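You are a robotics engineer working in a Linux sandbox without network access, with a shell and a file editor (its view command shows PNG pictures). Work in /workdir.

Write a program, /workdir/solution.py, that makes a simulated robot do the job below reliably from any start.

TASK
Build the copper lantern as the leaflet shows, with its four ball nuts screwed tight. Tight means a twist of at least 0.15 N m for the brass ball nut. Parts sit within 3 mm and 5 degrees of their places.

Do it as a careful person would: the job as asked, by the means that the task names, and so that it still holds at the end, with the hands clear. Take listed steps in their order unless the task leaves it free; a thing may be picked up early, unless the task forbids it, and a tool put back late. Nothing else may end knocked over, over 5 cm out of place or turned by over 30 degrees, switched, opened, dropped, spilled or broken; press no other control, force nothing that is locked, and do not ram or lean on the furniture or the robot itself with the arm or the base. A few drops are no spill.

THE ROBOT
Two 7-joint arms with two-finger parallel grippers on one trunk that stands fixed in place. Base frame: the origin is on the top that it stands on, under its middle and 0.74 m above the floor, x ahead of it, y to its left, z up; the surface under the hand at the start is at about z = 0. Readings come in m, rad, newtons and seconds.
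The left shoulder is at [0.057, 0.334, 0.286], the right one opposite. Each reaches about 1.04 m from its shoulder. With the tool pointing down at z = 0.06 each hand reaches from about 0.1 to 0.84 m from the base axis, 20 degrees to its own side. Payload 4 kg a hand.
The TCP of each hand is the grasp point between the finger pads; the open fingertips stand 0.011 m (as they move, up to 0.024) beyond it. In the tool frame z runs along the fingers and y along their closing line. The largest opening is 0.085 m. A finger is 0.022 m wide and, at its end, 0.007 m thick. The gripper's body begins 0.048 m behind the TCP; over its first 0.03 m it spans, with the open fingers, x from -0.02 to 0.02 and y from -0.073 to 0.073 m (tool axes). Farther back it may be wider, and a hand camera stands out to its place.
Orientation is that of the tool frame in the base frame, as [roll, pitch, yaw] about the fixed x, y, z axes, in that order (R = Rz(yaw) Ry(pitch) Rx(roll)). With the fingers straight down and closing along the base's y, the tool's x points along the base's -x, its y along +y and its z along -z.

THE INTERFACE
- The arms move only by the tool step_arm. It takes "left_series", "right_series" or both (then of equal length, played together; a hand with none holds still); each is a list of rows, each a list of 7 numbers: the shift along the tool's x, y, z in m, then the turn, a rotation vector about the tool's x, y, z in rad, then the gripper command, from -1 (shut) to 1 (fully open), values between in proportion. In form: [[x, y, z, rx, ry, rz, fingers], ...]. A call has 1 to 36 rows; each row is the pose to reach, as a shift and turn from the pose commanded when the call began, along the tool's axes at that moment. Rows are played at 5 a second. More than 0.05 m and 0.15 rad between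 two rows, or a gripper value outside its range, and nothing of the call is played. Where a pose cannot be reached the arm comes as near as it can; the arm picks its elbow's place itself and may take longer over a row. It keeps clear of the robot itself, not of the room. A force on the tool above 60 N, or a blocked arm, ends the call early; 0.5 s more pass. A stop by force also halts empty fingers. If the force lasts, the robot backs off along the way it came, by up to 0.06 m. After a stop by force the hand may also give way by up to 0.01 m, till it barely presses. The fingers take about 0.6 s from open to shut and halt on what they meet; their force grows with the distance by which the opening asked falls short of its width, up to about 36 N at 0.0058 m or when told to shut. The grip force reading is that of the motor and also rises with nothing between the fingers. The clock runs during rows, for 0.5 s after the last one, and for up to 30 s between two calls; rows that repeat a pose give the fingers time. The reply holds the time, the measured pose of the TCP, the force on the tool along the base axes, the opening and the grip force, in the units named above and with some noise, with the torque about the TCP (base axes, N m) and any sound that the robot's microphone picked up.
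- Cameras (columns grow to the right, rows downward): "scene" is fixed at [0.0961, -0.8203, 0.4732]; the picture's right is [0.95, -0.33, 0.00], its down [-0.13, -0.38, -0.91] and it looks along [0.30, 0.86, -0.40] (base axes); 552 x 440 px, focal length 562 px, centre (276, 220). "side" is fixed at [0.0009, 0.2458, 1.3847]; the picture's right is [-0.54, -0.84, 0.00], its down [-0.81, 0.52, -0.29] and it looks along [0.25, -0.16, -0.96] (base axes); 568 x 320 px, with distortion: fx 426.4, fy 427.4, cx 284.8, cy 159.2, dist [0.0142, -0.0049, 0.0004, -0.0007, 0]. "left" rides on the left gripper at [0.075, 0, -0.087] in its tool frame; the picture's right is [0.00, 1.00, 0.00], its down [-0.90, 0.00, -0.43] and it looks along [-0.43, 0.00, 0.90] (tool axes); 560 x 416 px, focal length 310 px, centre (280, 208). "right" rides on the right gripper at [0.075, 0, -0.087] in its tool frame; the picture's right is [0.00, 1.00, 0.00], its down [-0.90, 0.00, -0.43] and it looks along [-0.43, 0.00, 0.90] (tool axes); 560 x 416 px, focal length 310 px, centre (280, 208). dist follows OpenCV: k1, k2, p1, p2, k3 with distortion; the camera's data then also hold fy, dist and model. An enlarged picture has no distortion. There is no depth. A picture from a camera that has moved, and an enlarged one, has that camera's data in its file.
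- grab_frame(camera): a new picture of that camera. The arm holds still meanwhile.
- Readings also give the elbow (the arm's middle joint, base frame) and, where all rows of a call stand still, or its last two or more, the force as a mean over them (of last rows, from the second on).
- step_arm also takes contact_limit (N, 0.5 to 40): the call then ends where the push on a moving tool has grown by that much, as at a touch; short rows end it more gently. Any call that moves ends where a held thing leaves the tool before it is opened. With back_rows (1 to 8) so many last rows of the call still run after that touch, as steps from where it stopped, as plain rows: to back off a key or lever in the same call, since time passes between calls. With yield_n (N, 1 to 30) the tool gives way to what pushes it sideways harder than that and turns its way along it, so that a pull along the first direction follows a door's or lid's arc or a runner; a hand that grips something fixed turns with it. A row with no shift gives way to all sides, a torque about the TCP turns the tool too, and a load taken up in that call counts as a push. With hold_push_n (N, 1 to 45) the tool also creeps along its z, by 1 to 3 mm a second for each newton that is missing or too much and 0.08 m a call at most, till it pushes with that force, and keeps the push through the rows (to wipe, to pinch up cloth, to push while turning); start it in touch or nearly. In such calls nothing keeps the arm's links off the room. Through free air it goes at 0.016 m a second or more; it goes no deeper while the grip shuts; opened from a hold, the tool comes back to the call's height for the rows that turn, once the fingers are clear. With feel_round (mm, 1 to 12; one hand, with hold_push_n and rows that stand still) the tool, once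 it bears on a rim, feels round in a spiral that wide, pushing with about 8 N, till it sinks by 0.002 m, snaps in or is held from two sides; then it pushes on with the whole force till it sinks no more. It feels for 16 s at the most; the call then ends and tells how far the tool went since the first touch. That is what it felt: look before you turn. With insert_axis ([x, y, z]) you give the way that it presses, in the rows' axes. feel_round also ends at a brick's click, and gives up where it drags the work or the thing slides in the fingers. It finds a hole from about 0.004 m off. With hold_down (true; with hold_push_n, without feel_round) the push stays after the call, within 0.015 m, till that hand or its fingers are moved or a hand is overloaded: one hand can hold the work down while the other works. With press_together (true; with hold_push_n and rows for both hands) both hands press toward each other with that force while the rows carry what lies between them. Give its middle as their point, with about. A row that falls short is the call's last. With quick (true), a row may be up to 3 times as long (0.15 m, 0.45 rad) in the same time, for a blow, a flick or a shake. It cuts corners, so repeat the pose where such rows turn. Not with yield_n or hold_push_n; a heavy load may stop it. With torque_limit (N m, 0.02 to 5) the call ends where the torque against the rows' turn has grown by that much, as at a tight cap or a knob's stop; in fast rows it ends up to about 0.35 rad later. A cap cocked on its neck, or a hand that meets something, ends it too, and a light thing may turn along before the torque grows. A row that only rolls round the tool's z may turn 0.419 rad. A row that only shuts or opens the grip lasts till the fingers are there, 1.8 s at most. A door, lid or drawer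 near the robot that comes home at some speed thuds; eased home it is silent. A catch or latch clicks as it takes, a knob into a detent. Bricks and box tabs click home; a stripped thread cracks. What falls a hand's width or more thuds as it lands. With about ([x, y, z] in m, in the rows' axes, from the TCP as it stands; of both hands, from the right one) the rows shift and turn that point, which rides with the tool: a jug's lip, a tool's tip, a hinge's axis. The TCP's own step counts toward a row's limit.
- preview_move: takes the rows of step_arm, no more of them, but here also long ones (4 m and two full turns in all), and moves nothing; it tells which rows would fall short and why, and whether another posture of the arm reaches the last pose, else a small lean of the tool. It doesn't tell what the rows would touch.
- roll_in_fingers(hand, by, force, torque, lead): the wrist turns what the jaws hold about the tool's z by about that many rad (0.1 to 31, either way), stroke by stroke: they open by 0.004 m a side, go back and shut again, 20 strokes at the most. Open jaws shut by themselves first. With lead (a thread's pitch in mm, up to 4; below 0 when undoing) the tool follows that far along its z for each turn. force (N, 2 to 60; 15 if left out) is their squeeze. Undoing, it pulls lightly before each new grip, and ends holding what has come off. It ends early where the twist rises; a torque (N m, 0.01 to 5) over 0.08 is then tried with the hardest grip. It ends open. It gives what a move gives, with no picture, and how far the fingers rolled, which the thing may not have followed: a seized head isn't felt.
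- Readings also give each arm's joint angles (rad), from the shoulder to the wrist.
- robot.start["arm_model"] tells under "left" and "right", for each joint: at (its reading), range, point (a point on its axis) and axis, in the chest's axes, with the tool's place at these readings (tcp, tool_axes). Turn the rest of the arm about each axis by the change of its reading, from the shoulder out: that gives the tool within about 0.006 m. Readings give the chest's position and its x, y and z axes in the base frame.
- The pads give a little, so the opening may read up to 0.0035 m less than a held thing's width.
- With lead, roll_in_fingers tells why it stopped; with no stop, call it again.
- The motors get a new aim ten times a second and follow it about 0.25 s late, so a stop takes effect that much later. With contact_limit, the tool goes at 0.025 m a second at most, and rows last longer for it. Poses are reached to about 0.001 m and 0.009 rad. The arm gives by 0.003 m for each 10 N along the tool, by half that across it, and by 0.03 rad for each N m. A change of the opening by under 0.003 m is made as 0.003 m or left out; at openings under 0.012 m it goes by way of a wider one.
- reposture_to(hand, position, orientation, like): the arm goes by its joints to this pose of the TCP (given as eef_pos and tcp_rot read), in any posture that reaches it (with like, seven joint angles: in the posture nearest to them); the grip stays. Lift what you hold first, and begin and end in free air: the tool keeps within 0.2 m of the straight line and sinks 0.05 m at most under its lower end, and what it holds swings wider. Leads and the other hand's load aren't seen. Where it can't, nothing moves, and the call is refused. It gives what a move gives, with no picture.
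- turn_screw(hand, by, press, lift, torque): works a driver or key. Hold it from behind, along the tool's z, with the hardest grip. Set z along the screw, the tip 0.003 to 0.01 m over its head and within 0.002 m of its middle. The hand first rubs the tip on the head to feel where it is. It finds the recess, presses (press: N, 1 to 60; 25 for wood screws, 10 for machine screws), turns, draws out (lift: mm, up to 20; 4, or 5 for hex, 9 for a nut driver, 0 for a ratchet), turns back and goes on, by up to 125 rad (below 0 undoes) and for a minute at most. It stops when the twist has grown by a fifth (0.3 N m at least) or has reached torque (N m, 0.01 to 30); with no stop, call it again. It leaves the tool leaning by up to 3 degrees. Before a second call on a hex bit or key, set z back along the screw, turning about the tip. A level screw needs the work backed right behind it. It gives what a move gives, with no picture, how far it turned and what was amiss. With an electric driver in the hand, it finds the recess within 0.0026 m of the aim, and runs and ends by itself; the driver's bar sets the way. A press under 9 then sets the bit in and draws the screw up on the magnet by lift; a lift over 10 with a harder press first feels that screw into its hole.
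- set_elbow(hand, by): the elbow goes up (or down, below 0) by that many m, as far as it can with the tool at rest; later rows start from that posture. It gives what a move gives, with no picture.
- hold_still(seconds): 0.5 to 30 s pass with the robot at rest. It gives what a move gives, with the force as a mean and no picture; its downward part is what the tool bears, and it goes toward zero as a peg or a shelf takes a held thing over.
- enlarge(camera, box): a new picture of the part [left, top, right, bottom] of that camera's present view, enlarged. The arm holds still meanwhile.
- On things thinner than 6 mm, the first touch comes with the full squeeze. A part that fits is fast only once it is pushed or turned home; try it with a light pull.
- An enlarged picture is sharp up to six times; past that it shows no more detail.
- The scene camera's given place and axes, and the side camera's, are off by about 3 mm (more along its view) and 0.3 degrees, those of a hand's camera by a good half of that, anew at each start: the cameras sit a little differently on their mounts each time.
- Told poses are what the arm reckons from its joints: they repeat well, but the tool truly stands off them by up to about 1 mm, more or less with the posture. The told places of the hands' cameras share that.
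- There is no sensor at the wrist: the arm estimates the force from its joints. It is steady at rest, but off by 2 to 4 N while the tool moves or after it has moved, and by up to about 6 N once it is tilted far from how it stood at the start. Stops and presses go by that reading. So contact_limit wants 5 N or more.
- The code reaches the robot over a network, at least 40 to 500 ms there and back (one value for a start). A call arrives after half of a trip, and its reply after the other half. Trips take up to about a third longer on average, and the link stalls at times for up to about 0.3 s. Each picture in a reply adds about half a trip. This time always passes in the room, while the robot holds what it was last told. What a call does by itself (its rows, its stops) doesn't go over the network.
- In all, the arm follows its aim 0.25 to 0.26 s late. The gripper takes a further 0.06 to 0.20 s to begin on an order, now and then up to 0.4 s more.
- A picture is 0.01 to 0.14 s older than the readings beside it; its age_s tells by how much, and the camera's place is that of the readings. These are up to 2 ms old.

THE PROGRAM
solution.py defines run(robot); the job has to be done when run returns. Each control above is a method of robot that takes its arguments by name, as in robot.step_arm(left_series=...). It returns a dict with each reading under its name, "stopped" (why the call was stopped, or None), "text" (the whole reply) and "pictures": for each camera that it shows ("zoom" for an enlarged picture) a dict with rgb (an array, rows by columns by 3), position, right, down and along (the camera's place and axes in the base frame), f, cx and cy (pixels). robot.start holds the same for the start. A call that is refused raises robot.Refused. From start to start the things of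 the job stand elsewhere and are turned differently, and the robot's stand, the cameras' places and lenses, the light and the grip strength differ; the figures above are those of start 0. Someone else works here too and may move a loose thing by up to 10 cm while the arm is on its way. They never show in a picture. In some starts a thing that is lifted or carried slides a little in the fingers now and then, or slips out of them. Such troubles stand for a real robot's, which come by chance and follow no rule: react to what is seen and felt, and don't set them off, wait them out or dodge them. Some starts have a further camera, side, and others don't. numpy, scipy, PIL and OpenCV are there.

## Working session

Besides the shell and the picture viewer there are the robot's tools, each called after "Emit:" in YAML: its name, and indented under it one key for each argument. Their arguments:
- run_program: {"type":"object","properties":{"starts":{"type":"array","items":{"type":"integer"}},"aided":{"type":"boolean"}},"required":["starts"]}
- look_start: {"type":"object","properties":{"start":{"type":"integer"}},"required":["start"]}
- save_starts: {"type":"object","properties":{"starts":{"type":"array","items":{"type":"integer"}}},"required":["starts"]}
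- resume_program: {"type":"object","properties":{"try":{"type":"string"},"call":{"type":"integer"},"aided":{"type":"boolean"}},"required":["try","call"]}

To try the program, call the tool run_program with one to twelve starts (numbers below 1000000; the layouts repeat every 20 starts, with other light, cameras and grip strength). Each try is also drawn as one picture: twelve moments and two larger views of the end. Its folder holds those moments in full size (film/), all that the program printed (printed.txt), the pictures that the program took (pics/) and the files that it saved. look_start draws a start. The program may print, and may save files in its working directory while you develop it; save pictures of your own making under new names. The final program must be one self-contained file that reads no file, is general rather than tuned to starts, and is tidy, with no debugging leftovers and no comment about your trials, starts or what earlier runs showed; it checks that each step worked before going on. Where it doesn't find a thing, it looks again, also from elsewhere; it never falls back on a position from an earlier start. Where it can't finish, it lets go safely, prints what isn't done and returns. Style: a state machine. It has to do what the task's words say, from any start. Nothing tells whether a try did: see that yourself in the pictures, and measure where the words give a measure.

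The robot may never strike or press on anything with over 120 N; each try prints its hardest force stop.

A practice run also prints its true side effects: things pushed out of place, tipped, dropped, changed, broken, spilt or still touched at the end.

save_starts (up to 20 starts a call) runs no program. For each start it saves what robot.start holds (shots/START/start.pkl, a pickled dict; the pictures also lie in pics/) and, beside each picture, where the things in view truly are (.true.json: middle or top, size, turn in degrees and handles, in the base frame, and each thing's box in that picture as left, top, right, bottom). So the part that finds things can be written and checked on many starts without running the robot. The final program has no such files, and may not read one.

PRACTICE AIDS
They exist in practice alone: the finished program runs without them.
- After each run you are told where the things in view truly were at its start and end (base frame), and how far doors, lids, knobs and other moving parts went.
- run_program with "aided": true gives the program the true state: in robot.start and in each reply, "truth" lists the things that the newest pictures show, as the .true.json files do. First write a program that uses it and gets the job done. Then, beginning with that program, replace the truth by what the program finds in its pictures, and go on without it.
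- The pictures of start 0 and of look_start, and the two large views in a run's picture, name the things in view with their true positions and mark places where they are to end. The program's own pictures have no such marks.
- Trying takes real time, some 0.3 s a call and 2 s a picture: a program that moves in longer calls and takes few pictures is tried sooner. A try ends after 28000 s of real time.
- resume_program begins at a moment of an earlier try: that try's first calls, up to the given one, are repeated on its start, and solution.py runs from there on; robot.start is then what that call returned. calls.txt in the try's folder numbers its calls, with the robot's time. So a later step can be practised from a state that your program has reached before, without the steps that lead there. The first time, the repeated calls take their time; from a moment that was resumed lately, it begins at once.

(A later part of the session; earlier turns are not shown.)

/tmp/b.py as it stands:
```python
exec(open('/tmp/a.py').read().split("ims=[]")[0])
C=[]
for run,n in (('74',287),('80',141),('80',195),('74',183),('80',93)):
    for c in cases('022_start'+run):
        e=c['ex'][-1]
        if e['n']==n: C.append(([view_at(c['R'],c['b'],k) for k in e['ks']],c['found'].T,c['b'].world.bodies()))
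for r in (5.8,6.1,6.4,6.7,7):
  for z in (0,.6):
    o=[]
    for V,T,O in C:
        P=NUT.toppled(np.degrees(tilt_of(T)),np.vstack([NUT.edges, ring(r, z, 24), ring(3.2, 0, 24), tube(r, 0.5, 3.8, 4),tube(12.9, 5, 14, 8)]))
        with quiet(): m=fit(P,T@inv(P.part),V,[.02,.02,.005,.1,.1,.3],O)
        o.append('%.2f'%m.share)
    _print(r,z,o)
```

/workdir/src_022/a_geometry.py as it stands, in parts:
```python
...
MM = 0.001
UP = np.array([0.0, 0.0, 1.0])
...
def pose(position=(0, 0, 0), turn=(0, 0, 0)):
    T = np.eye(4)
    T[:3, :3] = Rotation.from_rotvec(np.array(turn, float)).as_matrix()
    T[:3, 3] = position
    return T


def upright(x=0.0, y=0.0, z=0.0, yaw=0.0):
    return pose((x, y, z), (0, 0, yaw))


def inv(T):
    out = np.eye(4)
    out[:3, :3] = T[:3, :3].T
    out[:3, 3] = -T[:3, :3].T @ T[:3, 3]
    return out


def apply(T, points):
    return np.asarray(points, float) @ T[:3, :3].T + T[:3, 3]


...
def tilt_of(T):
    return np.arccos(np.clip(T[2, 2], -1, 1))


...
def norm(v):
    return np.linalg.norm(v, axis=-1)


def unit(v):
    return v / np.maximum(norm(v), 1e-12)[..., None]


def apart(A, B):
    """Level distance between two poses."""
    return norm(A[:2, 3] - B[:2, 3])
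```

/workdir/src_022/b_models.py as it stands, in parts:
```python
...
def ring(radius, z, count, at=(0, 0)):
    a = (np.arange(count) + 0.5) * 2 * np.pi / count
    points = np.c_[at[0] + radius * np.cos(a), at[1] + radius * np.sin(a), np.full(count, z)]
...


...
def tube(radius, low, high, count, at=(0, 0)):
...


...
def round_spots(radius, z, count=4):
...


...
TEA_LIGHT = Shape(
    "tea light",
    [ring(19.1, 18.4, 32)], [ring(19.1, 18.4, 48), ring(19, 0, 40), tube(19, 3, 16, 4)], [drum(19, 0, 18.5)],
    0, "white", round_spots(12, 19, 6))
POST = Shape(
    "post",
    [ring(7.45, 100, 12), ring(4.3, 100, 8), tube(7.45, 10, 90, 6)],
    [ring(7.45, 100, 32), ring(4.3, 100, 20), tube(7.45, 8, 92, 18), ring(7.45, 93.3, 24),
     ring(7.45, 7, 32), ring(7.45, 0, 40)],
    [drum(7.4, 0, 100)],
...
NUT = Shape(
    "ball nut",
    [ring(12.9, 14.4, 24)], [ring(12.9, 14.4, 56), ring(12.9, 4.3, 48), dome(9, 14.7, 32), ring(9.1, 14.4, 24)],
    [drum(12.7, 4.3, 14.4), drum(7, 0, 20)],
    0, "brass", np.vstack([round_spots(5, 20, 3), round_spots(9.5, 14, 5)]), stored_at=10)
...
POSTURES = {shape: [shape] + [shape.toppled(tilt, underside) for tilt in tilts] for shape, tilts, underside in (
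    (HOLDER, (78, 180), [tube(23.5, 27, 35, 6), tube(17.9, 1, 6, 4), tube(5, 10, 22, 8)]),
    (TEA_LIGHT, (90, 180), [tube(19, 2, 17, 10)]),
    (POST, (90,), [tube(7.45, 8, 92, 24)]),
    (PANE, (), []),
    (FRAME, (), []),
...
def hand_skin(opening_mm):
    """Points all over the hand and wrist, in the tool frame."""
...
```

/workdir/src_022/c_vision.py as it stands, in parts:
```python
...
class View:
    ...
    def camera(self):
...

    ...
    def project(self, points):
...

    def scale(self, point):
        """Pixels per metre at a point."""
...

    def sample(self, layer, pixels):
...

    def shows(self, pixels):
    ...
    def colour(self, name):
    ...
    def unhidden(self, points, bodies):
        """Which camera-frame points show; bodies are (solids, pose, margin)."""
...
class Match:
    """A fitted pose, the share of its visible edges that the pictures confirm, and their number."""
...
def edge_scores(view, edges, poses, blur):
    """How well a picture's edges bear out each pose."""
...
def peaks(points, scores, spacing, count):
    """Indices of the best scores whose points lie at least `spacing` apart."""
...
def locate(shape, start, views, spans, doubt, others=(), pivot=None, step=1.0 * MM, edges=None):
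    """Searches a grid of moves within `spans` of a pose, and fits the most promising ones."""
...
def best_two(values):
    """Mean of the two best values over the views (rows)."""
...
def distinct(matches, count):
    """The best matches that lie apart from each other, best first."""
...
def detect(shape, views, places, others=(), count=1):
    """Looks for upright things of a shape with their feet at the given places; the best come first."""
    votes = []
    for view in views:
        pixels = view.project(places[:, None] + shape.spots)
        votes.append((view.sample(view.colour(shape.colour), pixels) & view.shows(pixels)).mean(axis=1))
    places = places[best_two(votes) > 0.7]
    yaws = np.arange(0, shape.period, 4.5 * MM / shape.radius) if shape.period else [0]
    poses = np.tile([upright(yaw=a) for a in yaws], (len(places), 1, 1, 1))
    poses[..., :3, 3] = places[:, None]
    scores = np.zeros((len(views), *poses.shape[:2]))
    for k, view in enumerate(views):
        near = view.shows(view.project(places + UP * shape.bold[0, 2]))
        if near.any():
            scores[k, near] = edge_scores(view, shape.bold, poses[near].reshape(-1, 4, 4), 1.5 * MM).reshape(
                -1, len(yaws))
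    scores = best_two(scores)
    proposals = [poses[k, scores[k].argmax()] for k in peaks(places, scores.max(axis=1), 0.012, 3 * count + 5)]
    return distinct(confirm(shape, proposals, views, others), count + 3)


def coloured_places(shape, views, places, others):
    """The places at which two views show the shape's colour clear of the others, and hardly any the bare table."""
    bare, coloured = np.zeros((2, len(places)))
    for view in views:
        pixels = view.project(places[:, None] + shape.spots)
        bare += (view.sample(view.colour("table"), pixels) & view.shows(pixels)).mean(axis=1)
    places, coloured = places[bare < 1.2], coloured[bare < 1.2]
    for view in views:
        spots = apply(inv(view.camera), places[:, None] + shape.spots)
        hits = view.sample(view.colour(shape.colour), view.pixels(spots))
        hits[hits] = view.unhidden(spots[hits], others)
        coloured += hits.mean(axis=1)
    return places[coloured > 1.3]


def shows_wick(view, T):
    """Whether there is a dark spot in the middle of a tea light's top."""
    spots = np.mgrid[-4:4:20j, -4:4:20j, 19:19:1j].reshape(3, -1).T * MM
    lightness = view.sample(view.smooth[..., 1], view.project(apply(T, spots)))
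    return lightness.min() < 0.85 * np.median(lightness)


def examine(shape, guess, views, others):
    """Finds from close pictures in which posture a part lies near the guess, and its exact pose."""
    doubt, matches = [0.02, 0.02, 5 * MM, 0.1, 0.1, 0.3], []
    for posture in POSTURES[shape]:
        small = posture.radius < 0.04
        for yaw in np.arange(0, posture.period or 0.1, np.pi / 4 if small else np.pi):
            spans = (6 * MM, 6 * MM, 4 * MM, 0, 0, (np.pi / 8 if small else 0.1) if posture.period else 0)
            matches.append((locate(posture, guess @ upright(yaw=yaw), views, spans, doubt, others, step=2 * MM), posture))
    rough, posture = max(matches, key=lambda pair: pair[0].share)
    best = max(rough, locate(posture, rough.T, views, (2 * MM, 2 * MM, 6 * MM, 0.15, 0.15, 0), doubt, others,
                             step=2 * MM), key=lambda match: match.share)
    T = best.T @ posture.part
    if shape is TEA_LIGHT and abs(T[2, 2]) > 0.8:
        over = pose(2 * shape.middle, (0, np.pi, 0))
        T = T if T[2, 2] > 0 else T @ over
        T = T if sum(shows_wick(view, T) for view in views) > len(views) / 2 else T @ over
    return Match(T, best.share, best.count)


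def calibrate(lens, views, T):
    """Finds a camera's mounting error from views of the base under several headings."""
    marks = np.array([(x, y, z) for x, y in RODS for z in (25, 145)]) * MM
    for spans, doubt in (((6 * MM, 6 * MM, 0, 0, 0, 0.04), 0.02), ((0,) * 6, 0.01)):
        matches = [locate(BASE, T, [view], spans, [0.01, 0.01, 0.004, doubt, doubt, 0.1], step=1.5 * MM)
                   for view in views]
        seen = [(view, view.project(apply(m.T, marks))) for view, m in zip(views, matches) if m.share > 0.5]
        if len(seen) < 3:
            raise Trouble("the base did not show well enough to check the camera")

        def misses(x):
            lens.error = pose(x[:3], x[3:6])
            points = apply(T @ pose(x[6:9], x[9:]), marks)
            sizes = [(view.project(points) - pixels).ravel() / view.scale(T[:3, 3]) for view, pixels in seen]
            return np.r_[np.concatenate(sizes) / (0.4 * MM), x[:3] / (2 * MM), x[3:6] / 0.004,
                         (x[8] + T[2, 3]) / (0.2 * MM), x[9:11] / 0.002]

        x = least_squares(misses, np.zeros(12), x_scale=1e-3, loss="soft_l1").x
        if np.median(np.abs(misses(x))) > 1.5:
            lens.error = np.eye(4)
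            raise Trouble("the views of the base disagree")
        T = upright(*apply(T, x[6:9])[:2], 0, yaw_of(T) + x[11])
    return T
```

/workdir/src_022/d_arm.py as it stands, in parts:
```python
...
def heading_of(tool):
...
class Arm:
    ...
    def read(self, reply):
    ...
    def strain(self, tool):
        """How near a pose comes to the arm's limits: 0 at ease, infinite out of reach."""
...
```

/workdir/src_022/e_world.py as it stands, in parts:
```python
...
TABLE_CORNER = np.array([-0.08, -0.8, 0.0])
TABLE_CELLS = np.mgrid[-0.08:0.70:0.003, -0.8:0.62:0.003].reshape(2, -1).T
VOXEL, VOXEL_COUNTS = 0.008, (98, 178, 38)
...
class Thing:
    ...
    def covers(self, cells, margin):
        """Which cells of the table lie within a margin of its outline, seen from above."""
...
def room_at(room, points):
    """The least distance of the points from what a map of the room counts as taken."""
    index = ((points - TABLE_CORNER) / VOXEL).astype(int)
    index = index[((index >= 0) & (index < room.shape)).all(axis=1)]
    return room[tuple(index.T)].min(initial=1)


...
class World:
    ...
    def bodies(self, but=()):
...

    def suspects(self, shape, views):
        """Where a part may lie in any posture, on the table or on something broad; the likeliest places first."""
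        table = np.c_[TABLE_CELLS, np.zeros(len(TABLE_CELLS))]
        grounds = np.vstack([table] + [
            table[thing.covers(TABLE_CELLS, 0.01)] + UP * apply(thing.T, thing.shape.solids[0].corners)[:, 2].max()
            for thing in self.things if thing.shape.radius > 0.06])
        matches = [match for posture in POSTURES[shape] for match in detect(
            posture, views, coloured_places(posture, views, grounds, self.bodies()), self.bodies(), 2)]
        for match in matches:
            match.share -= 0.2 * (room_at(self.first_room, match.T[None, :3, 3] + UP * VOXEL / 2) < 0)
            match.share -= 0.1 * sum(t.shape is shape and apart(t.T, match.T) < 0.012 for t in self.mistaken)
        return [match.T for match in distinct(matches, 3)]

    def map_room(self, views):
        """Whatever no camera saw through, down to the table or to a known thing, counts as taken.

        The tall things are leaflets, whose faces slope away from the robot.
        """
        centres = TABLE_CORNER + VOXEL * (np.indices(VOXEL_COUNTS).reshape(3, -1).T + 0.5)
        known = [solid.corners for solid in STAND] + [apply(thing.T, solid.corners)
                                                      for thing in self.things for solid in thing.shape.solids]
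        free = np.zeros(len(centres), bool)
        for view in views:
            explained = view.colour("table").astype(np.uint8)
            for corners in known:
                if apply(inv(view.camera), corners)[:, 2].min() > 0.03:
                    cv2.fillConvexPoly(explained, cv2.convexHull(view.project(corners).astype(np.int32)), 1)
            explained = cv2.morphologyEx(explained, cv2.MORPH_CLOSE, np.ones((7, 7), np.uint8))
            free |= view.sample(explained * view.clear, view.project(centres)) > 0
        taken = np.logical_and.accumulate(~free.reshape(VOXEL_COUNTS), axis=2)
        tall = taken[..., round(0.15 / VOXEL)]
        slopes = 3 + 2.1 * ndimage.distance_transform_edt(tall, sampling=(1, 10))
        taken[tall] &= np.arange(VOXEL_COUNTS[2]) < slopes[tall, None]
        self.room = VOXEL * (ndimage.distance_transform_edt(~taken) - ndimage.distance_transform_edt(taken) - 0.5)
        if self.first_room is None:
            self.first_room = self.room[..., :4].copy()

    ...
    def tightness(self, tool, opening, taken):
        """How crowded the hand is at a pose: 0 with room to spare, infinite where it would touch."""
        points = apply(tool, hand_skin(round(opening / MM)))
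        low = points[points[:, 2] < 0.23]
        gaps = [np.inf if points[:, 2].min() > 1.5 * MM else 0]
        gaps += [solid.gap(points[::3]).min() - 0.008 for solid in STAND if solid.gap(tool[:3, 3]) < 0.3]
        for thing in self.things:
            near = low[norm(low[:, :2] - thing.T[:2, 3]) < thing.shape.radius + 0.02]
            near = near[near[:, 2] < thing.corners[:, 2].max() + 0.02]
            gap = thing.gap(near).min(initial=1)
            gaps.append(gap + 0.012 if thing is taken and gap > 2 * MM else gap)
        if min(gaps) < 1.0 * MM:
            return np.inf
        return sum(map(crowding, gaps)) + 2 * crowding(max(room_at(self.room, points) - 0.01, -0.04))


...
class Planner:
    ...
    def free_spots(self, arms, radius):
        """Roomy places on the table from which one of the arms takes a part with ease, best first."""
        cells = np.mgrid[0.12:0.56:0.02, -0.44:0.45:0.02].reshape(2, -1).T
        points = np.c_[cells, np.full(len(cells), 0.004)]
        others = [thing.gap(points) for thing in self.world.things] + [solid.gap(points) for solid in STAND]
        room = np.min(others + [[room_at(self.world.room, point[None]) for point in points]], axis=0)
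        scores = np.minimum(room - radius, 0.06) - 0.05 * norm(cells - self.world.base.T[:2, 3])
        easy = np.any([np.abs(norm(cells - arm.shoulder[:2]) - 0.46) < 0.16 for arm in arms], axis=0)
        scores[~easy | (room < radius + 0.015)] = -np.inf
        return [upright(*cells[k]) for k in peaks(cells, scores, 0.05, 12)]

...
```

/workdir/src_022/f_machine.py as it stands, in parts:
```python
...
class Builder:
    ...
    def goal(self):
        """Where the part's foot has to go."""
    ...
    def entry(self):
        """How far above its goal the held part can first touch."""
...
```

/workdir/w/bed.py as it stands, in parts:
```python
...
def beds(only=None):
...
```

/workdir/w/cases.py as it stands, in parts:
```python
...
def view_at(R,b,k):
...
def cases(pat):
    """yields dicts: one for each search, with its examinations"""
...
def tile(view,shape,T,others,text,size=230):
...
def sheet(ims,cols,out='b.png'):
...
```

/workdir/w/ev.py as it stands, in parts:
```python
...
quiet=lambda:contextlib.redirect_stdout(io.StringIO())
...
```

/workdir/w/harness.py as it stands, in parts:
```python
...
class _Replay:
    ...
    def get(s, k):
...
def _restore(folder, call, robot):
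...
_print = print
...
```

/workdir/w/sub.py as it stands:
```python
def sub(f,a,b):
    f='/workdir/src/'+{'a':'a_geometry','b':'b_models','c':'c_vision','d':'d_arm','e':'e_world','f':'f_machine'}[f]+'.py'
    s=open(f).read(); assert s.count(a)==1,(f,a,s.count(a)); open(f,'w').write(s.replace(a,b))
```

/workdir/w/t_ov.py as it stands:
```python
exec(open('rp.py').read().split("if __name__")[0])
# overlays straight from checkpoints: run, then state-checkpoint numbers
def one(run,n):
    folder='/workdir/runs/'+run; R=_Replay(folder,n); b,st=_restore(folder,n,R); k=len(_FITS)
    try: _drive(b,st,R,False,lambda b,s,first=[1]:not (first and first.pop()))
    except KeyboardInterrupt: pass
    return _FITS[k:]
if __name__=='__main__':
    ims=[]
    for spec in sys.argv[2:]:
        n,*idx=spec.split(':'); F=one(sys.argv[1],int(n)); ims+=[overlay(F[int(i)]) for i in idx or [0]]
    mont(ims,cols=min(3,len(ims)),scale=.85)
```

```bash
cd /workdir/w; cp /tmp/e.py e.py; python3 e.py; cp /tmp/a.py rs.py; python3 /tmp/b.py
```

```text
5.8 0 ['0.72', '0.62', '0.72', '0.72', '0.77']
5.8 0.6 ['0.78', '0.65', '0.76', '0.83', '0.89']
6.1 0 ['0.71', '0.63', '0.71', '0.71', '0.77']
6.1 0.6 ['0.78', '0.65', '0.76', '0.83', '0.89']
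6.4 0 ['0.70', '0.62', '0.70', '0.72', '0.77']
6.4 0.6 ['0.78', '0.65', '0.76', '0.83', '0.89']
6.7 0 ['0.70', '0.61', '0.69', '0.70', '0.75']
6.7 0.6 ['0.71', '0.60', '0.68', '0.73', '0.78']
7 0 ['0.70', '0.60', '0.65', '0.72', '0.76']
7 0.6 ['0.70', '0.58', '0.68', '0.73', '0.77']
```

```bash
cd /workdir/w; grep -A4 'take left cost 13.2' ../runs/022_start74/log.txt | cut -c1-300; cat > /tmp/a.py <<'E'
exec(open('ev.py').read())
f='/workdir/runs/022_start74'; R=_Replay(f,0)
n=[int(os.path.basename(x)[:4]) for x in sorted(glob.glob(f+'/ck/*TAKE_UP.pkl'))][-1]
b,_=_restore(f,n,R); p=b.plan; W=b.world; W.room=W.room.astype(float)
_print('want',(p.thing.T@p.grip)[:3,3]*1e3,np.degrees(heading_of(p.thing.T@p.grip)))
for k in range(n+1,n+7):
    nm,r=R.items[k]
    if 'left_eef_pos' in r: _print(k,np.array(r['left_eef_pos'])*1e3,r['left_ft_force'],r['left_torque'],r['stopped'])
for T in (p.thing.T@p.grip,p.goal@p.grip):
    pts=apply(T,hand_skin(round(p.job.straddle/MM)))
    rm=np.array([room_at(W.room,q[None]) for q in pts]); k=rm.argmin()
    _print('strain %.1f tight %.1f room %.0f at'%(p.arm.strain(T),W.tightness(T,p.job.straddle,p.thing),rm[k]*1e3),pts[k]*1e3,hand_skin(round(p.job.straddle/MM))[k]*1e3,'low',pts[:,2].min()*1e3)
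E
python3 /tmp/a.py; ls ../runs/022_start74 | head -20
```

```text
  take left cost 13.2 leans -22 53 tilts 90 14 [ 398.84 -117.99    1.73]
  #291 step_arm: stopped in row 21 (left hand): the force on the tool changed by as much as was asked
>> TAKE_UP: the hand met something on its way to the ball nut
#291 t=994 RECOVER
#292 t=996 SURVEY
want [528.16  99.21  28.52] -28.816359134336082
289 [528.8  99.6 231.4] [1.0, 0.4, 1.0] [0.09, 0.11, 0.03] None
290 [528.7  99.6 231.4] [1.1, 0.4, 1.0] [0.06, 0.16, 0.06] None
291 [528.4  99.2 135.1] [0.7, 0.7, 0.8] [-0.04, 0.1, 0.09] stopped in row 21 (left hand): the force on the tool changed by as much as was asked; the commanded pose now lies on the row's line, as far along as the tool got
292 [528.1  99.1 213.1] [1.0, 2.1, -0.1] [-0.21, 0.24, 0.1] None
293 [249.5 425.  380.3] [1.3, 1.2, -0.1] [-0.04, 0.08, -0.11] None
strain 0.0 tight 9.7 room 4 at [528.35  21.7  106.06] [  5.    67.82 -86.  ] low 3.8673418672655577
strain 0.0 tight 0.4 room 44 at [ 432.   -109.03   24.7 ] [ 11.   -33.2   16.52] low 3.692716713699872
calls.txt
ck
film
film.png
log.txt
pics
printed.txt
rec.pkl
solution.py
```

```bash
cd /workdir/w; cat > e.py <<'E'
from sub import sub
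sub('b','NECK = 6.4\n','')
sub('b','''[NUT.edges, ring(NECK, 0, 24), ring(3.2, 0, 24), tube(NECK, 0.5, 3.8, 4),
                                tube(12.9, 5, 14, 8)]),''','''[NUT.edges, ring(6.1, 0.6, 24), ring(3.2, 0, 24), tube(6.2, 0.5, 3.8, 4),
                                tube(12.9, 5, 14, 8)]),''')
sub('c','''    poses = np.tile([upright(yaw=a) for a in yaws], (len(places), 1, 1, 1))
    poses[..., :3, 3] = places[:, None]
    scores = np.zeros((len(views), *poses.shape[:2]))
    for k, view in enumerate(views):
        near = view.shows(view.project(places + UP * shape.bold[0, 2]))
        if near.any():
            scores[k, near] = edge_scores(view, shape.bold, poses[near].reshape(-1, 4, 4), 1.5 * MM).reshape(
                -1, len(yaws))
    scores = best_two(scores)
    proposals = [poses[k, scores[k].argmax()] for k in peaks(places, scores.max(axis=1), 0.012, 3 * count + 5)]
''','''    in_view = [view.shows(view.project(places + UP * shape.bold[0, 2])) for view in views]

    def scores_at(yaw):
        poses, scores = np.tile(upright(yaw=yaw), (len(places), 1, 1)), np.zeros((len(views), len(places)))
        poses[:, :3, 3] = places
        for view, shown, row in zip(views, in_view, scores):
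            if shown.any():
                row[shown] = edge_scores(view, shape.bold, poses[shown], 1.5 * MM)
        return best_two(scores)

    scores = np.array([scores_at(yaw) for yaw in yaws])
    proposals = [upright(*places[k], yaws[scores[:, k].argmax()])
                 for k in peaks(places, scores.max(axis=0), 0.012, 3 * count + 5)]
''')
s=open('../src/c_vision.py').read()
a=s.index('def coloured_places'); b=s.index('def calibrate')
s=s[:a]+'''def coloured_places(shape, views, places, others):
    """The places at which two views show the shape's colour clear of the others, and hardly any the bare table."""
    bare, coloured = np.zeros((2, len(places)))
    for view in views:
        spots = apply(inv(view.camera), places[:, None] + shape.spots)
        pixels = view.pixels(spots)
        bare += (view.sample(view.colour("table"), pixels) & view.shows(pixels)).mean(axis=1)
        hits = view.sample(view.colour(shape.colour), pixels)
        hits[hits] = view.unhidden(spots[hits], others)
        coloured += hits.mean(axis=1)
    return places[(bare < 1.2) & (coloured > 1.3)]


def wick_votes(views, T):
    """How many views of a tea light's top show the dark spot of a wick there, less those that do not."""
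    spots, votes = apply(T, np.mgrid[-4:4:20j, -4:4:20j, 19:19:1j].reshape(3, -1).T * MM), 0
    for view in views:
        if unit(view.camera[:3, 3] - spots[0]) @ T[:3, 2] > 0.2:
            lightness = view.sample(view.smooth[..., 1], view.project(spots))
            votes += 1 if lightness.min() < 0.85 * np.median(lightness) else -1
    return votes


def examine(shape, guess, views, others):
    """Finds from close pictures in which posture a part lies near the guess, and its exact pose."""
    doubt, matches = [0.02, 0.02, 8 * MM, 0.1, 0.2, 0.3], []
    for posture in POSTURES[shape]:
        toppled, turn = posture is not shape, bool(posture.period)
        if posture.radius < 0.04:
            yaws, lift, spans, step = np.pi / 4, 0, (6 * MM, 6 * MM, 4 * MM, 0, 0, 0.4 * turn), 2 * MM
        else:
            yaws, lift, spans, step = np.pi, 8 * MM, (9 * MM, 9 * MM, 15 * MM, 0, 0.45 * toppled, 0.15), 3 * MM
        for yaw in np.arange(0, posture.period or 0.1, yaws):
            match = locate(posture, guess @ upright(z=lift, yaw=yaw), views, spans, doubt, others, step=step)
            matches.append((match.share * (match.count > (300 if toppled else 100)), match, posture))
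    share, rough, posture = max(matches, key=lambda entry: entry[0])
    spans = (8 * MM, 2 * MM, 6 * MM, 0.15, 0.15, 0)
    best = max(rough, locate(posture, rough.T, views, spans, doubt, others, step=2 * MM),
               key=lambda match: match.share * np.sqrt(match.count))
    T = best.T @ posture.part
    if shape is TEA_LIGHT:
        T = max(T, T @ pose(2 * shape.middle, (0, np.pi, 0)), key=functools.partial(wick_votes, views))
    return Match(T, best.share * (share > 0), best.count)


'''+s[b:]
open('../src/c_vision.py','w').write(s)
sub('e','''    """The least distance of the points from what a map of the room counts as taken."""
    index = ((points - TABLE_CORNER) / VOXEL).astype(int)
    index = index[((index >= 0) & (index < room.shape)).all(axis=1)]
    return room[tuple(index.T)].min(initial=1)
''','''    """The distances of points from what a map of the room counts as taken."""
    index = ((points - TABLE_CORNER) / VOXEL).astype(int)
    mapped = ((index >= 0) & (index < room.shape)).all(axis=1)
    return np.where(mapped, room[tuple(index.T * mapped)], 1)
''')
sub('e','max(room_at(self.room, points) - 0.01','max(room_at(self.room, points).min() - 0.01')
sub('e','others + [[room_at(self.world.room, point[None]) for point in points]]','others + [room_at(self.world.room, points)]')
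sub('e','self.first_room = self.room[..., :4].copy()','self.first_room = self.room[..., :1].copy()')
s=open('../src/e_world.py').read()
a=s.index('    def suspects'); b=s.index('    def map_room')
s=s[:a]+'''    def suspects(self, shape, views):
        """Where a part may lie in any posture, likeliest first: where the table has filled, or by a broad thing."""
        table = np.c_[TABLE_CELLS, np.zeros(len(TABLE_CELLS))]
        room = room_at(self.room, table)
        filled = table[(room < 0.015) & (room_at(self.first_room, table) > room + 0.015)]
        broad = [thing for thing in self.things if thing.shape.radius > 0.06]
        beside = [table[thing.covers(TABLE_CELLS, 0.03) & ~thing.covers(TABLE_CELLS, 0)] for thing in broad]
        upon = [table[thing.covers(TABLE_CELLS, 0.01)] + UP * apply(thing.T, thing.shape.solids[0].corners)[:, 2].max()
                for thing in broad]
        matches, others = [], self.bodies()
        for posture in POSTURES[shape]:
            for places, credit in ((filled, 0.25), (np.vstack(beside + upon)[::1 + (posture.radius > 0.04)], 0)):
                for match in detect(posture, views, coloured_places(posture, views, places, others), others, 2):
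                    mistakes = sum(t.shape is shape and apart(t.T, match.T) < 0.012 for t in self.mistaken)
                    matches.append(Match(match.T, match.share * min(match.count / 100, 1) + credit - 0.2 * mistakes, 0))
        return [match.T for match in distinct(matches, 4)]

'''+s[b:]
open('../src/e_world.py','w').write(s)
E
python3 e.py; cat > t_sus2.py <<'E'
exec(open('bed.py').read())
import resource
last=None
for name,b,V,shape,lost,tr in beds(sys.argv[1:]):
    W=b.world
    if tr is not None and all(t['tilt']<3 for t in lost): continue
    if W is not last: W.map_room(V); last=W
    t0=time.time()
    with quiet(): S=W.suspects(shape,V)
    o=[]
    for t in lost:
        if tr is not None and t['tilt']<3: continue
        d=[norm(np.array(t['centre'][:2])-T[:2,3]) for T in S]; k=next((i for i,x in enumerate(d) if x<.02),-1)
        o.append('t%d '%t['tilt']+('r%d d%.0f'%(k,d[k]*1e3) if k>=0 else 'MISS z%d %.0f'%(t['centre'][2]*1e3,min(d,default=1)*1e3)))
    _print(name,shape.name.split()[-1],','.join(o),'%.0fs'%(time.time()-t0),end=' | ',flush=True)
_print(resource.getrusage(0).ru_maxrss//1000,'MB')
E
export OMP_NUM_THREADS=1 OPENBLAS_NUM_THREADS=1; (timeout 560 python3 t_sus2.py 73 74 75 77 78 80 81 82 83 > o1.txt 2>&1 &) ; timeout 560 python3 t_sus2.py 61 63 64 65 66 69 70 > o2.txt 2>&1; cat o1.txt o2.txt
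```

```text
73#138 post t65 r0 d7 5s | 73#187 post t65 r0 d2 4s | 73#236 post t65 r1 d8 4s | 74#63 nut t135 r0 d1 8s | 74#93 nut t135 r0 d2 6s | 74#124 nut t135 r0 d2 7s | 74#199 nut t90 r2 d1 8s | 74#229 nut t90 r1 d1 7s | 74#258 nut t90 r0 d1 7s | 75#60 holder t0 r0 d1 10s | 75#105 holder t78 r0 d0 10s | 75#164 holder t0 r0 d1 10s | 77#100 post t90 r1 d3 4s | 77#147 post t90 r0 d8 5s | 78#60 frame t1 r0 d3 2s | 78#104 frame t8 r0 d1 2s | 80#63 nut t135 r0 d2 7s | 80#112 nut t90 r0 d0 6s | 80#165 nut t90 r1 d3 6s | 80#209 nut t0 r0 d1 6s | 81#116 light t0 r0 d0 1s | 81#165 light t137 r0 d0 2s | 81#214 light t137 r0 d1 2s | 81#262 light t137 r3 d16 1s | 82#59 post t108 MISS z22 151 5s | 82#108 post t108 MISS z22 22 5s | 82#156 post t108 MISS z22 94 4s | 83#62 holder t78 r0 d1 13s | 83#114 holder t78 r0 d1 13s | 83#164 holder t78 r0 d1 12s | 446 MB
61.0 nut t147 r0 d2 6s | 61.1 frame t10 r0 d15 1s | 61.1 holder t78 r0 d0 8s | 61.1 nut t147 r0 d1,t135 r1 d1 6s | 61.2 roof t94 MISS z37 23 9s | 61.2 nut t147 r1 d2,t135 r2 d1 6s | 63.0 light t180 r0 d1 5s | 63.1 post t90 MISS z7 121 6s | 63.2 post t90 MISS z7 89 8s | 64.0 light t90 r0 d1 2s | 64.1 holder t78 r2 d5 10s | 64.2 roof t129 r3 d1 10s | 64.2 nut t90 MISS z39 114 7s | 64.2 post t90 r1 d1 6s | 65.1 holder t180 r0 d1 10s | 65.1 nut t90 r1 d1 7s | 65.2 roof t115 r0 d1 9s | 65.2 nut t90 r1 d1 5s | 66.0 nut t180 r0 d1 8s | 66.1 holder t78 r0 d1 10s | 66.1 nut t180 r1 d2 7s | 66.2 nut t90 r2 d2 7s | 69.0 nut t147 r1 d1 5s | 69.1 holder t78 r0 d1 8s | 69.1 post t90 MISS z29 52 4s | 69.1 nut t147 r1 d2 4s | 69.2 nut t147 r2 d2 5s | 69.2 post t90 MISS z29 44,t90 r0 d1 5s | 70.0 nut t147 r0 d0 8s | 70.1 frame t6 r0 d0 1s | 70.1 holder t4 r0 d2 10s | 70.1 nut t90 r0 d2,t147 r1 d0 7s | 70.2 nut t90 r2 d2,t147 r1 d1 8s | 70.2 post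 t90 MISS z17 83 6s | 388 MB
```

```bash
cd /workdir/w; cat > /tmp/a.py <<'E'
exec(open('bed.py').read())
ims=[]
for name,b,V,shape,lost,tr in beds(['63','69','70','82']):
    if name not in ('63.1','69.1','70.2','82#59') or shape is not POST: continue
    W=b.world; W.map_room(V); t=[t for t in lost if t['tilt']>3][0]; c=np.array(t['centre']); P=POSTURES[POST][1]; O=W.bodies()
    g=np.r_[c[:2],c[2]-.0074]; o=[]
    for v in V:
        sp=apply(inv(v.camera),g+P.spots); px=v.pixels(sp)
        if v.shows(px).any():
            o.append('%d%d%d'%(v.sample(v.colour('metal'),px).sum(),v.sample(v.colour('table'),px).sum(),v.unhidden(sp,O).sum()))
    vs=sorted([v for v in V if v.shows(v.project(c))],key=lambda v:-v.scale(c))[:3]
    for v in vs:
        x,y=v.project(c).astype(int); im=cv2.copyMakeBorder(v.rgb[...,::-1],70,70,70,70,0)[y:y+140,x:x+140]; ims.append(cv2.resize(im,(280,280),interpolation=cv2.INTER_CUBIC))
    with quiet(): ms=detect(P,V,coloured_places(P,V,g+np.mgrid[-.01:.011:.003,-.01:.011:.003,0:1].reshape(3,-1).T,O),O,1)
    _print(name,c*1e3,o,[('%.2f/%d'%(m.share,m.count),np.round((m.T[:3,3]-g)*1e3)) for m in ms])
sheet(ims,6)
E
python3 /tmp/a.py
```

```text
63.1 [ 191. -129.    7.] ['203', '203', '303'] [('0.33/346', array([ 1.,  6., -0.]))]
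69.1 [426. 136.  29.] ['303', '303', '303', '303'] [('0.52/365', array([ -2., -11.,   0.]))]
70.2 [243. 113.  17.] ['303', '303', '303'] [('0.72/409', array([ 0.,  0., -0.]))]
82#59 [462. 270.  22.] ['303', '303'] [('0.51/212', array([-0., -0., -0.]))]
```

View /workdir/w/b.png

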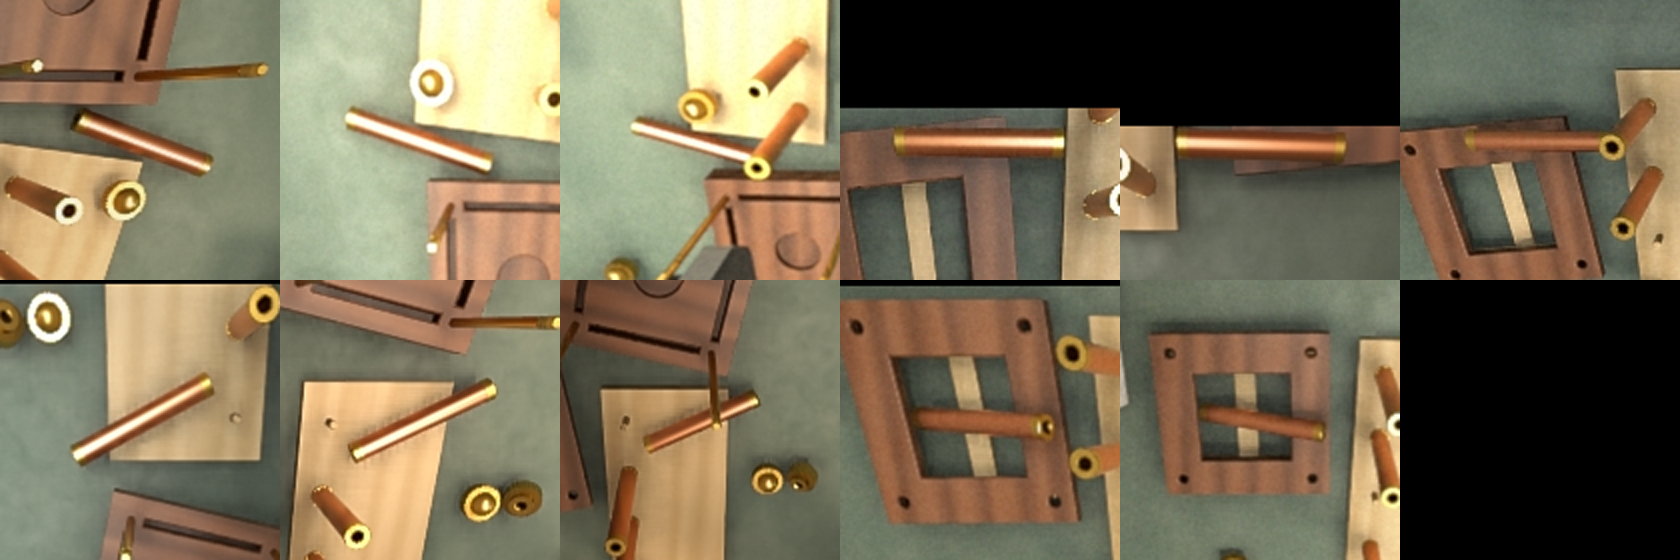

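```bash
cd /workdir/w; cat > e.py <<'E'
from sub import sub
sub('e','np.vstack(beside + upon)[::1 + (posture.radius > 0.04)]','np.vstack(beside + upon)')
sub('b','round_spots(2.5, 0, 3) + apply(T, self.middle)','round_spots(4, 0, 5) + apply(T, self.middle)')
E
python3 e.py; cat > t_ex.py <<'E'
exec(open('cases.py').read().split("\nif __name__")[0])
import resource
for pat in sys.argv[1:]:
  cnt={}; o=[]
  for c in cases(pat):
    for e in c['ex']:
        sh=c['shape']; t=min(c['lost'],key=lambda t:norm(np.array(t['centre'][:2])-e['guess'][:2]),default=None)
        true=t is not None and norm(np.array(t['centre'][:2])-e['guess'][:2])<.03
        if not true and float(e['share'][:4])>.85: continue
        cnt[true]=cnt.get(true,0)+1
        if cnt[true]>3 and (true or float(e['share'][:4])<.5): continue
        V=[view_at(c['R'],c['b'],k) for k in e['ks']]; W=c['b'].world; W.mistaken=[]; SV=[view_at(c['R'],c['b'],k) for k in c['ks']]; O=W.bodies()
        g=upright(*e['guess'])
        if POSTURES[sh][-1].radius>.04:
            with quiet(): ms=detect(POSTURES[sh][-1],SV,e['guess']+np.mgrid[-.003:.004:.003,-.003:.004:.003,0:1].reshape(3,-1).T,O,1)
            if ms: g=ms[0].T
        t0=time.time()
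        with quiet(): m=examine(sh,g,V,O)
        o.append(('#%d %.2f/%d t%.0f(%d) e%s'%(e['n'],m.share,m.count,np.degrees(tilt_of(m.T)),t['tilt'],np.round((apply(m.T,sh.middle)-t['centre'])*1e3).astype(int)) if true else 'x%.2f/%d t%.0f'%(m.share,m.count,np.degrees(tilt_of(m.T))))+' %.0fs'%(time.time()-t0))
  if o: _print(pat,sh.name,' | '.join(o),flush=True)
_print(resource.getrusage(0).ru_maxrss//1000,'MB')
E
export OMP_NUM_THREADS=1 OPENBLAS_NUM_THREADS=1; (timeout 560 python3 t_sus2.py 63 69 70 82 64 > o1.txt 2>&1 &) ; timeout 560 python3 t_ex.py 022_start{73,77,81,82,83,74,80,78} > o2.txt 2>&1; cat o1.txt o2.txt
```

```text
63.0 light t180 r0 d1 5s | 63.1 post t90 MISS z7 121 8s | 63.2 post t90 MISS z7 89 10s | 64.0 light t90 r0 d1 2s | 64.1 holder t78 r2 d5 10s | 64.2 roof t129 r3 d1 14s | 64.2 nut t90 MISS z39 114 7s | 64.2 post t90 r1 d1 7s | 69.0 nut t147 r1 d1 6s | 69.1 holder t78 r0 d1 8s | 69.1 post t90 MISS z29 52 6s | 69.1 nut t147 r1 d2 5s | 69.2 nut t147 r2 d2 5s | 69.2 post t90 MISS z29 48,t90 r0 d1 7s | 70.0 nut t147 r0 d0 8s | 70.1 frame t6 r0 d0 2s | 70.1 holder t4 r0 d2 11s | 70.1 nut t90 r1 d2,t147 r0 d1 7s | 70.2 nut t90 r2 d2,t147 r1 d1 8s | 70.2 post t90 MISS z17 83 9s | 82#59 post t108 MISS z22 151 7s | 022_start73 post x0.16/706 t0 4s | x0.25/534 t10 3s | x0.36/705 t5 4s | x0.14/612 t9 3s | x0.20/692 t2 4s
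022_start77 post x0.49/331 t83 3s | #138 0.38/534 t89(90) e[ 0 -1 -1] 3s | x0.16/549 t9 4s | #181 0.87/536 t90(90) e[ 0  0 -1] 3s
022_start81 tea light #146 0.99/433 t0(0) e[ 0  0 -1] 6s | #194 0.88/443 t137(137) e[ 0 -1  0] 6s | x0.25/355 t13 6s | x0.35/447 t87 6s | #243 0.88/444 t137(137) e[ 0 -1 -1] 6s | x0.25/432 t44 6s
022_start82 post x0.33/534 t95 3s | x0.16/671 t11 3s | x0.26/596 t55 3s | #147 0.55/475 t84(108) e[0 1 2] 3s | #233 0.58/491 t94(108) e[0 0 1] 3s | x0.49/140 t2 3s | x0.95/86 t0 3s
022_start83 candle holder x0.48/780 t78 4s | x0.22/574 t89 4s | x0.36/672 t90 4s | #362 0.72/794 t78(78) e[-1  0  0] 4s | x0.43/284 t172 4s
022_start74 ball nut #183 0.83/560 t134(135) e[ 0 -1  0] 7s | #287 0.78/578 t90(90) e[-1  0 -1] 7s | x0.29/623 t90 7s | x0.49/311 t135 6s
022_start80 ball nut #93 0.90/559 t135(135) e[-1  0 -1] 7s | #141 0.66/572 t90(90) e[ 0 -1 -1] 7s | #195 0.77/576 t90(90) e[ 0 -1 -1] 7s
022_start78 top frame #88 0.87/1105 t1(1) e[0 0 0] 2s | #136 0.84/1116 t8(8) e[1 0 0] 2s
1649 MB
```

```bash
cd /workdir/w; cat > /tmp/a.py <<'E'
exec(open('bed.py').read())
_d=distinct; L=[]
def distinct(m,c):
    if c==4 and m and m[0].count==0: L[:]=_d(m,40)
    return _d(m,c)
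for name,b,V,shape,lost,tr in beds(['63','69','70','82']):
    if name not in ('63.1','69.1','70.2','82#59','82#108') or shape is not POST: continue
    W=b.world; W.map_room(V); t=[t for t in lost if t['tilt']>3][0]; c=np.array(t['centre'])
    with quiet(): W.suspects(shape,V)
    _print(name,' '.join('%s%.2f%s'%('*' if norm(m.T[:2,3]-c[:2])<.025 else '',m.share,'n' if room_at(W.room,m.T[None,:3,3]*(1,1,0))[0]<.015 else '') for m in L))
E
python3 /tmp/a.py
```

```text
63.1 0.74n 0.63 0.62n 0.59n 0.57n 0.56n 0.55n 0.49n 0.47n 0.45n 0.44 0.39 0.38 0.38 0.37 0.29 0.27 0.24 0.18
69.1 0.75 0.65n 0.55n 0.55n 0.53 *0.53n 0.53n 0.49 0.47 0.46 0.45 0.44 0.44n 0.42n 0.30 0.28 0.28
70.2 0.87n 0.79 0.70 0.70n 0.64n 0.63n 0.60n 0.59n 0.53n 0.52n 0.51n 0.45 0.43 0.42 0.42 0.39 0.31 0.30
82#59 0.66 0.64n 0.58n 0.55n 0.54n 0.54n *0.48n 0.46 0.45 0.43 0.41 0.41n 0.40 0.38n 0.37n 0.35 0.34 0.26 0.25
82#108 0.64n *0.57n 0.53n 0.52 0.50n 0.50n 0.49n 0.43 0.41n 0.41 0.39n 0.38 0.38 0.38 0.38n 0.36 0.35 0.27
```

```bash
cd /workdir/w; cat > /tmp/a.py <<'E'
exec(open('bed.py').read())
_d=distinct; L=[]; ims=[]
def distinct(m,c):
    if c==4 and m and m[0].count==0: L[:]=_d(m,10)
    return _d(m,c)
for name,b,V,shape,lost,tr in beds(['63','70','82','77']):
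    if name not in ('63.1','70.2','82#59','77#100') or shape is not POST: continue
    W=b.world; W.map_room(V); t=[t for t in lost if t['tilt']>3][0]; c=np.array(t['centre'])
    with quiet(): W.suspects(shape,V)
    table=np.c_[TABLE_CELLS,np.zeros(len(TABLE_CELLS))]; now=room_at(W.room,table); first=room_at(W.first_room,table); n=len(np.unique(TABLE_CELLS[:,1])); im=np.zeros((len(table),3),np.uint8)+255
    for th in W.things: im[th.covers(TABLE_CELLS,0)]=(220,200,200)
    im[first<0]=(120,120,120); im[now<0]=(0,0,0); im[(now<.015)&(first>now+.015)]=(0,160,255); im[(now<0)&(first>now+.015)]=(0,0,255)
    im=cv2.resize(im.reshape(-1,n,3),None,fx=1.6,fy=1.6,interpolation=0); P=lambda p:(int((p[1]+.8)/.003*1.6),int((p[0]+.08)/.003*1.6))
    cv2.circle(im,P(c),12,(0,200,0),2)
    for i,m in enumerate(L): cv2.putText(im,str(i),P(m.T[:3,3]),0,.5,(255,0,0),2)
    ims.append(im)
sheet(ims,2)
E
python3 /tmp/a.py
```

```text
(no output)
```

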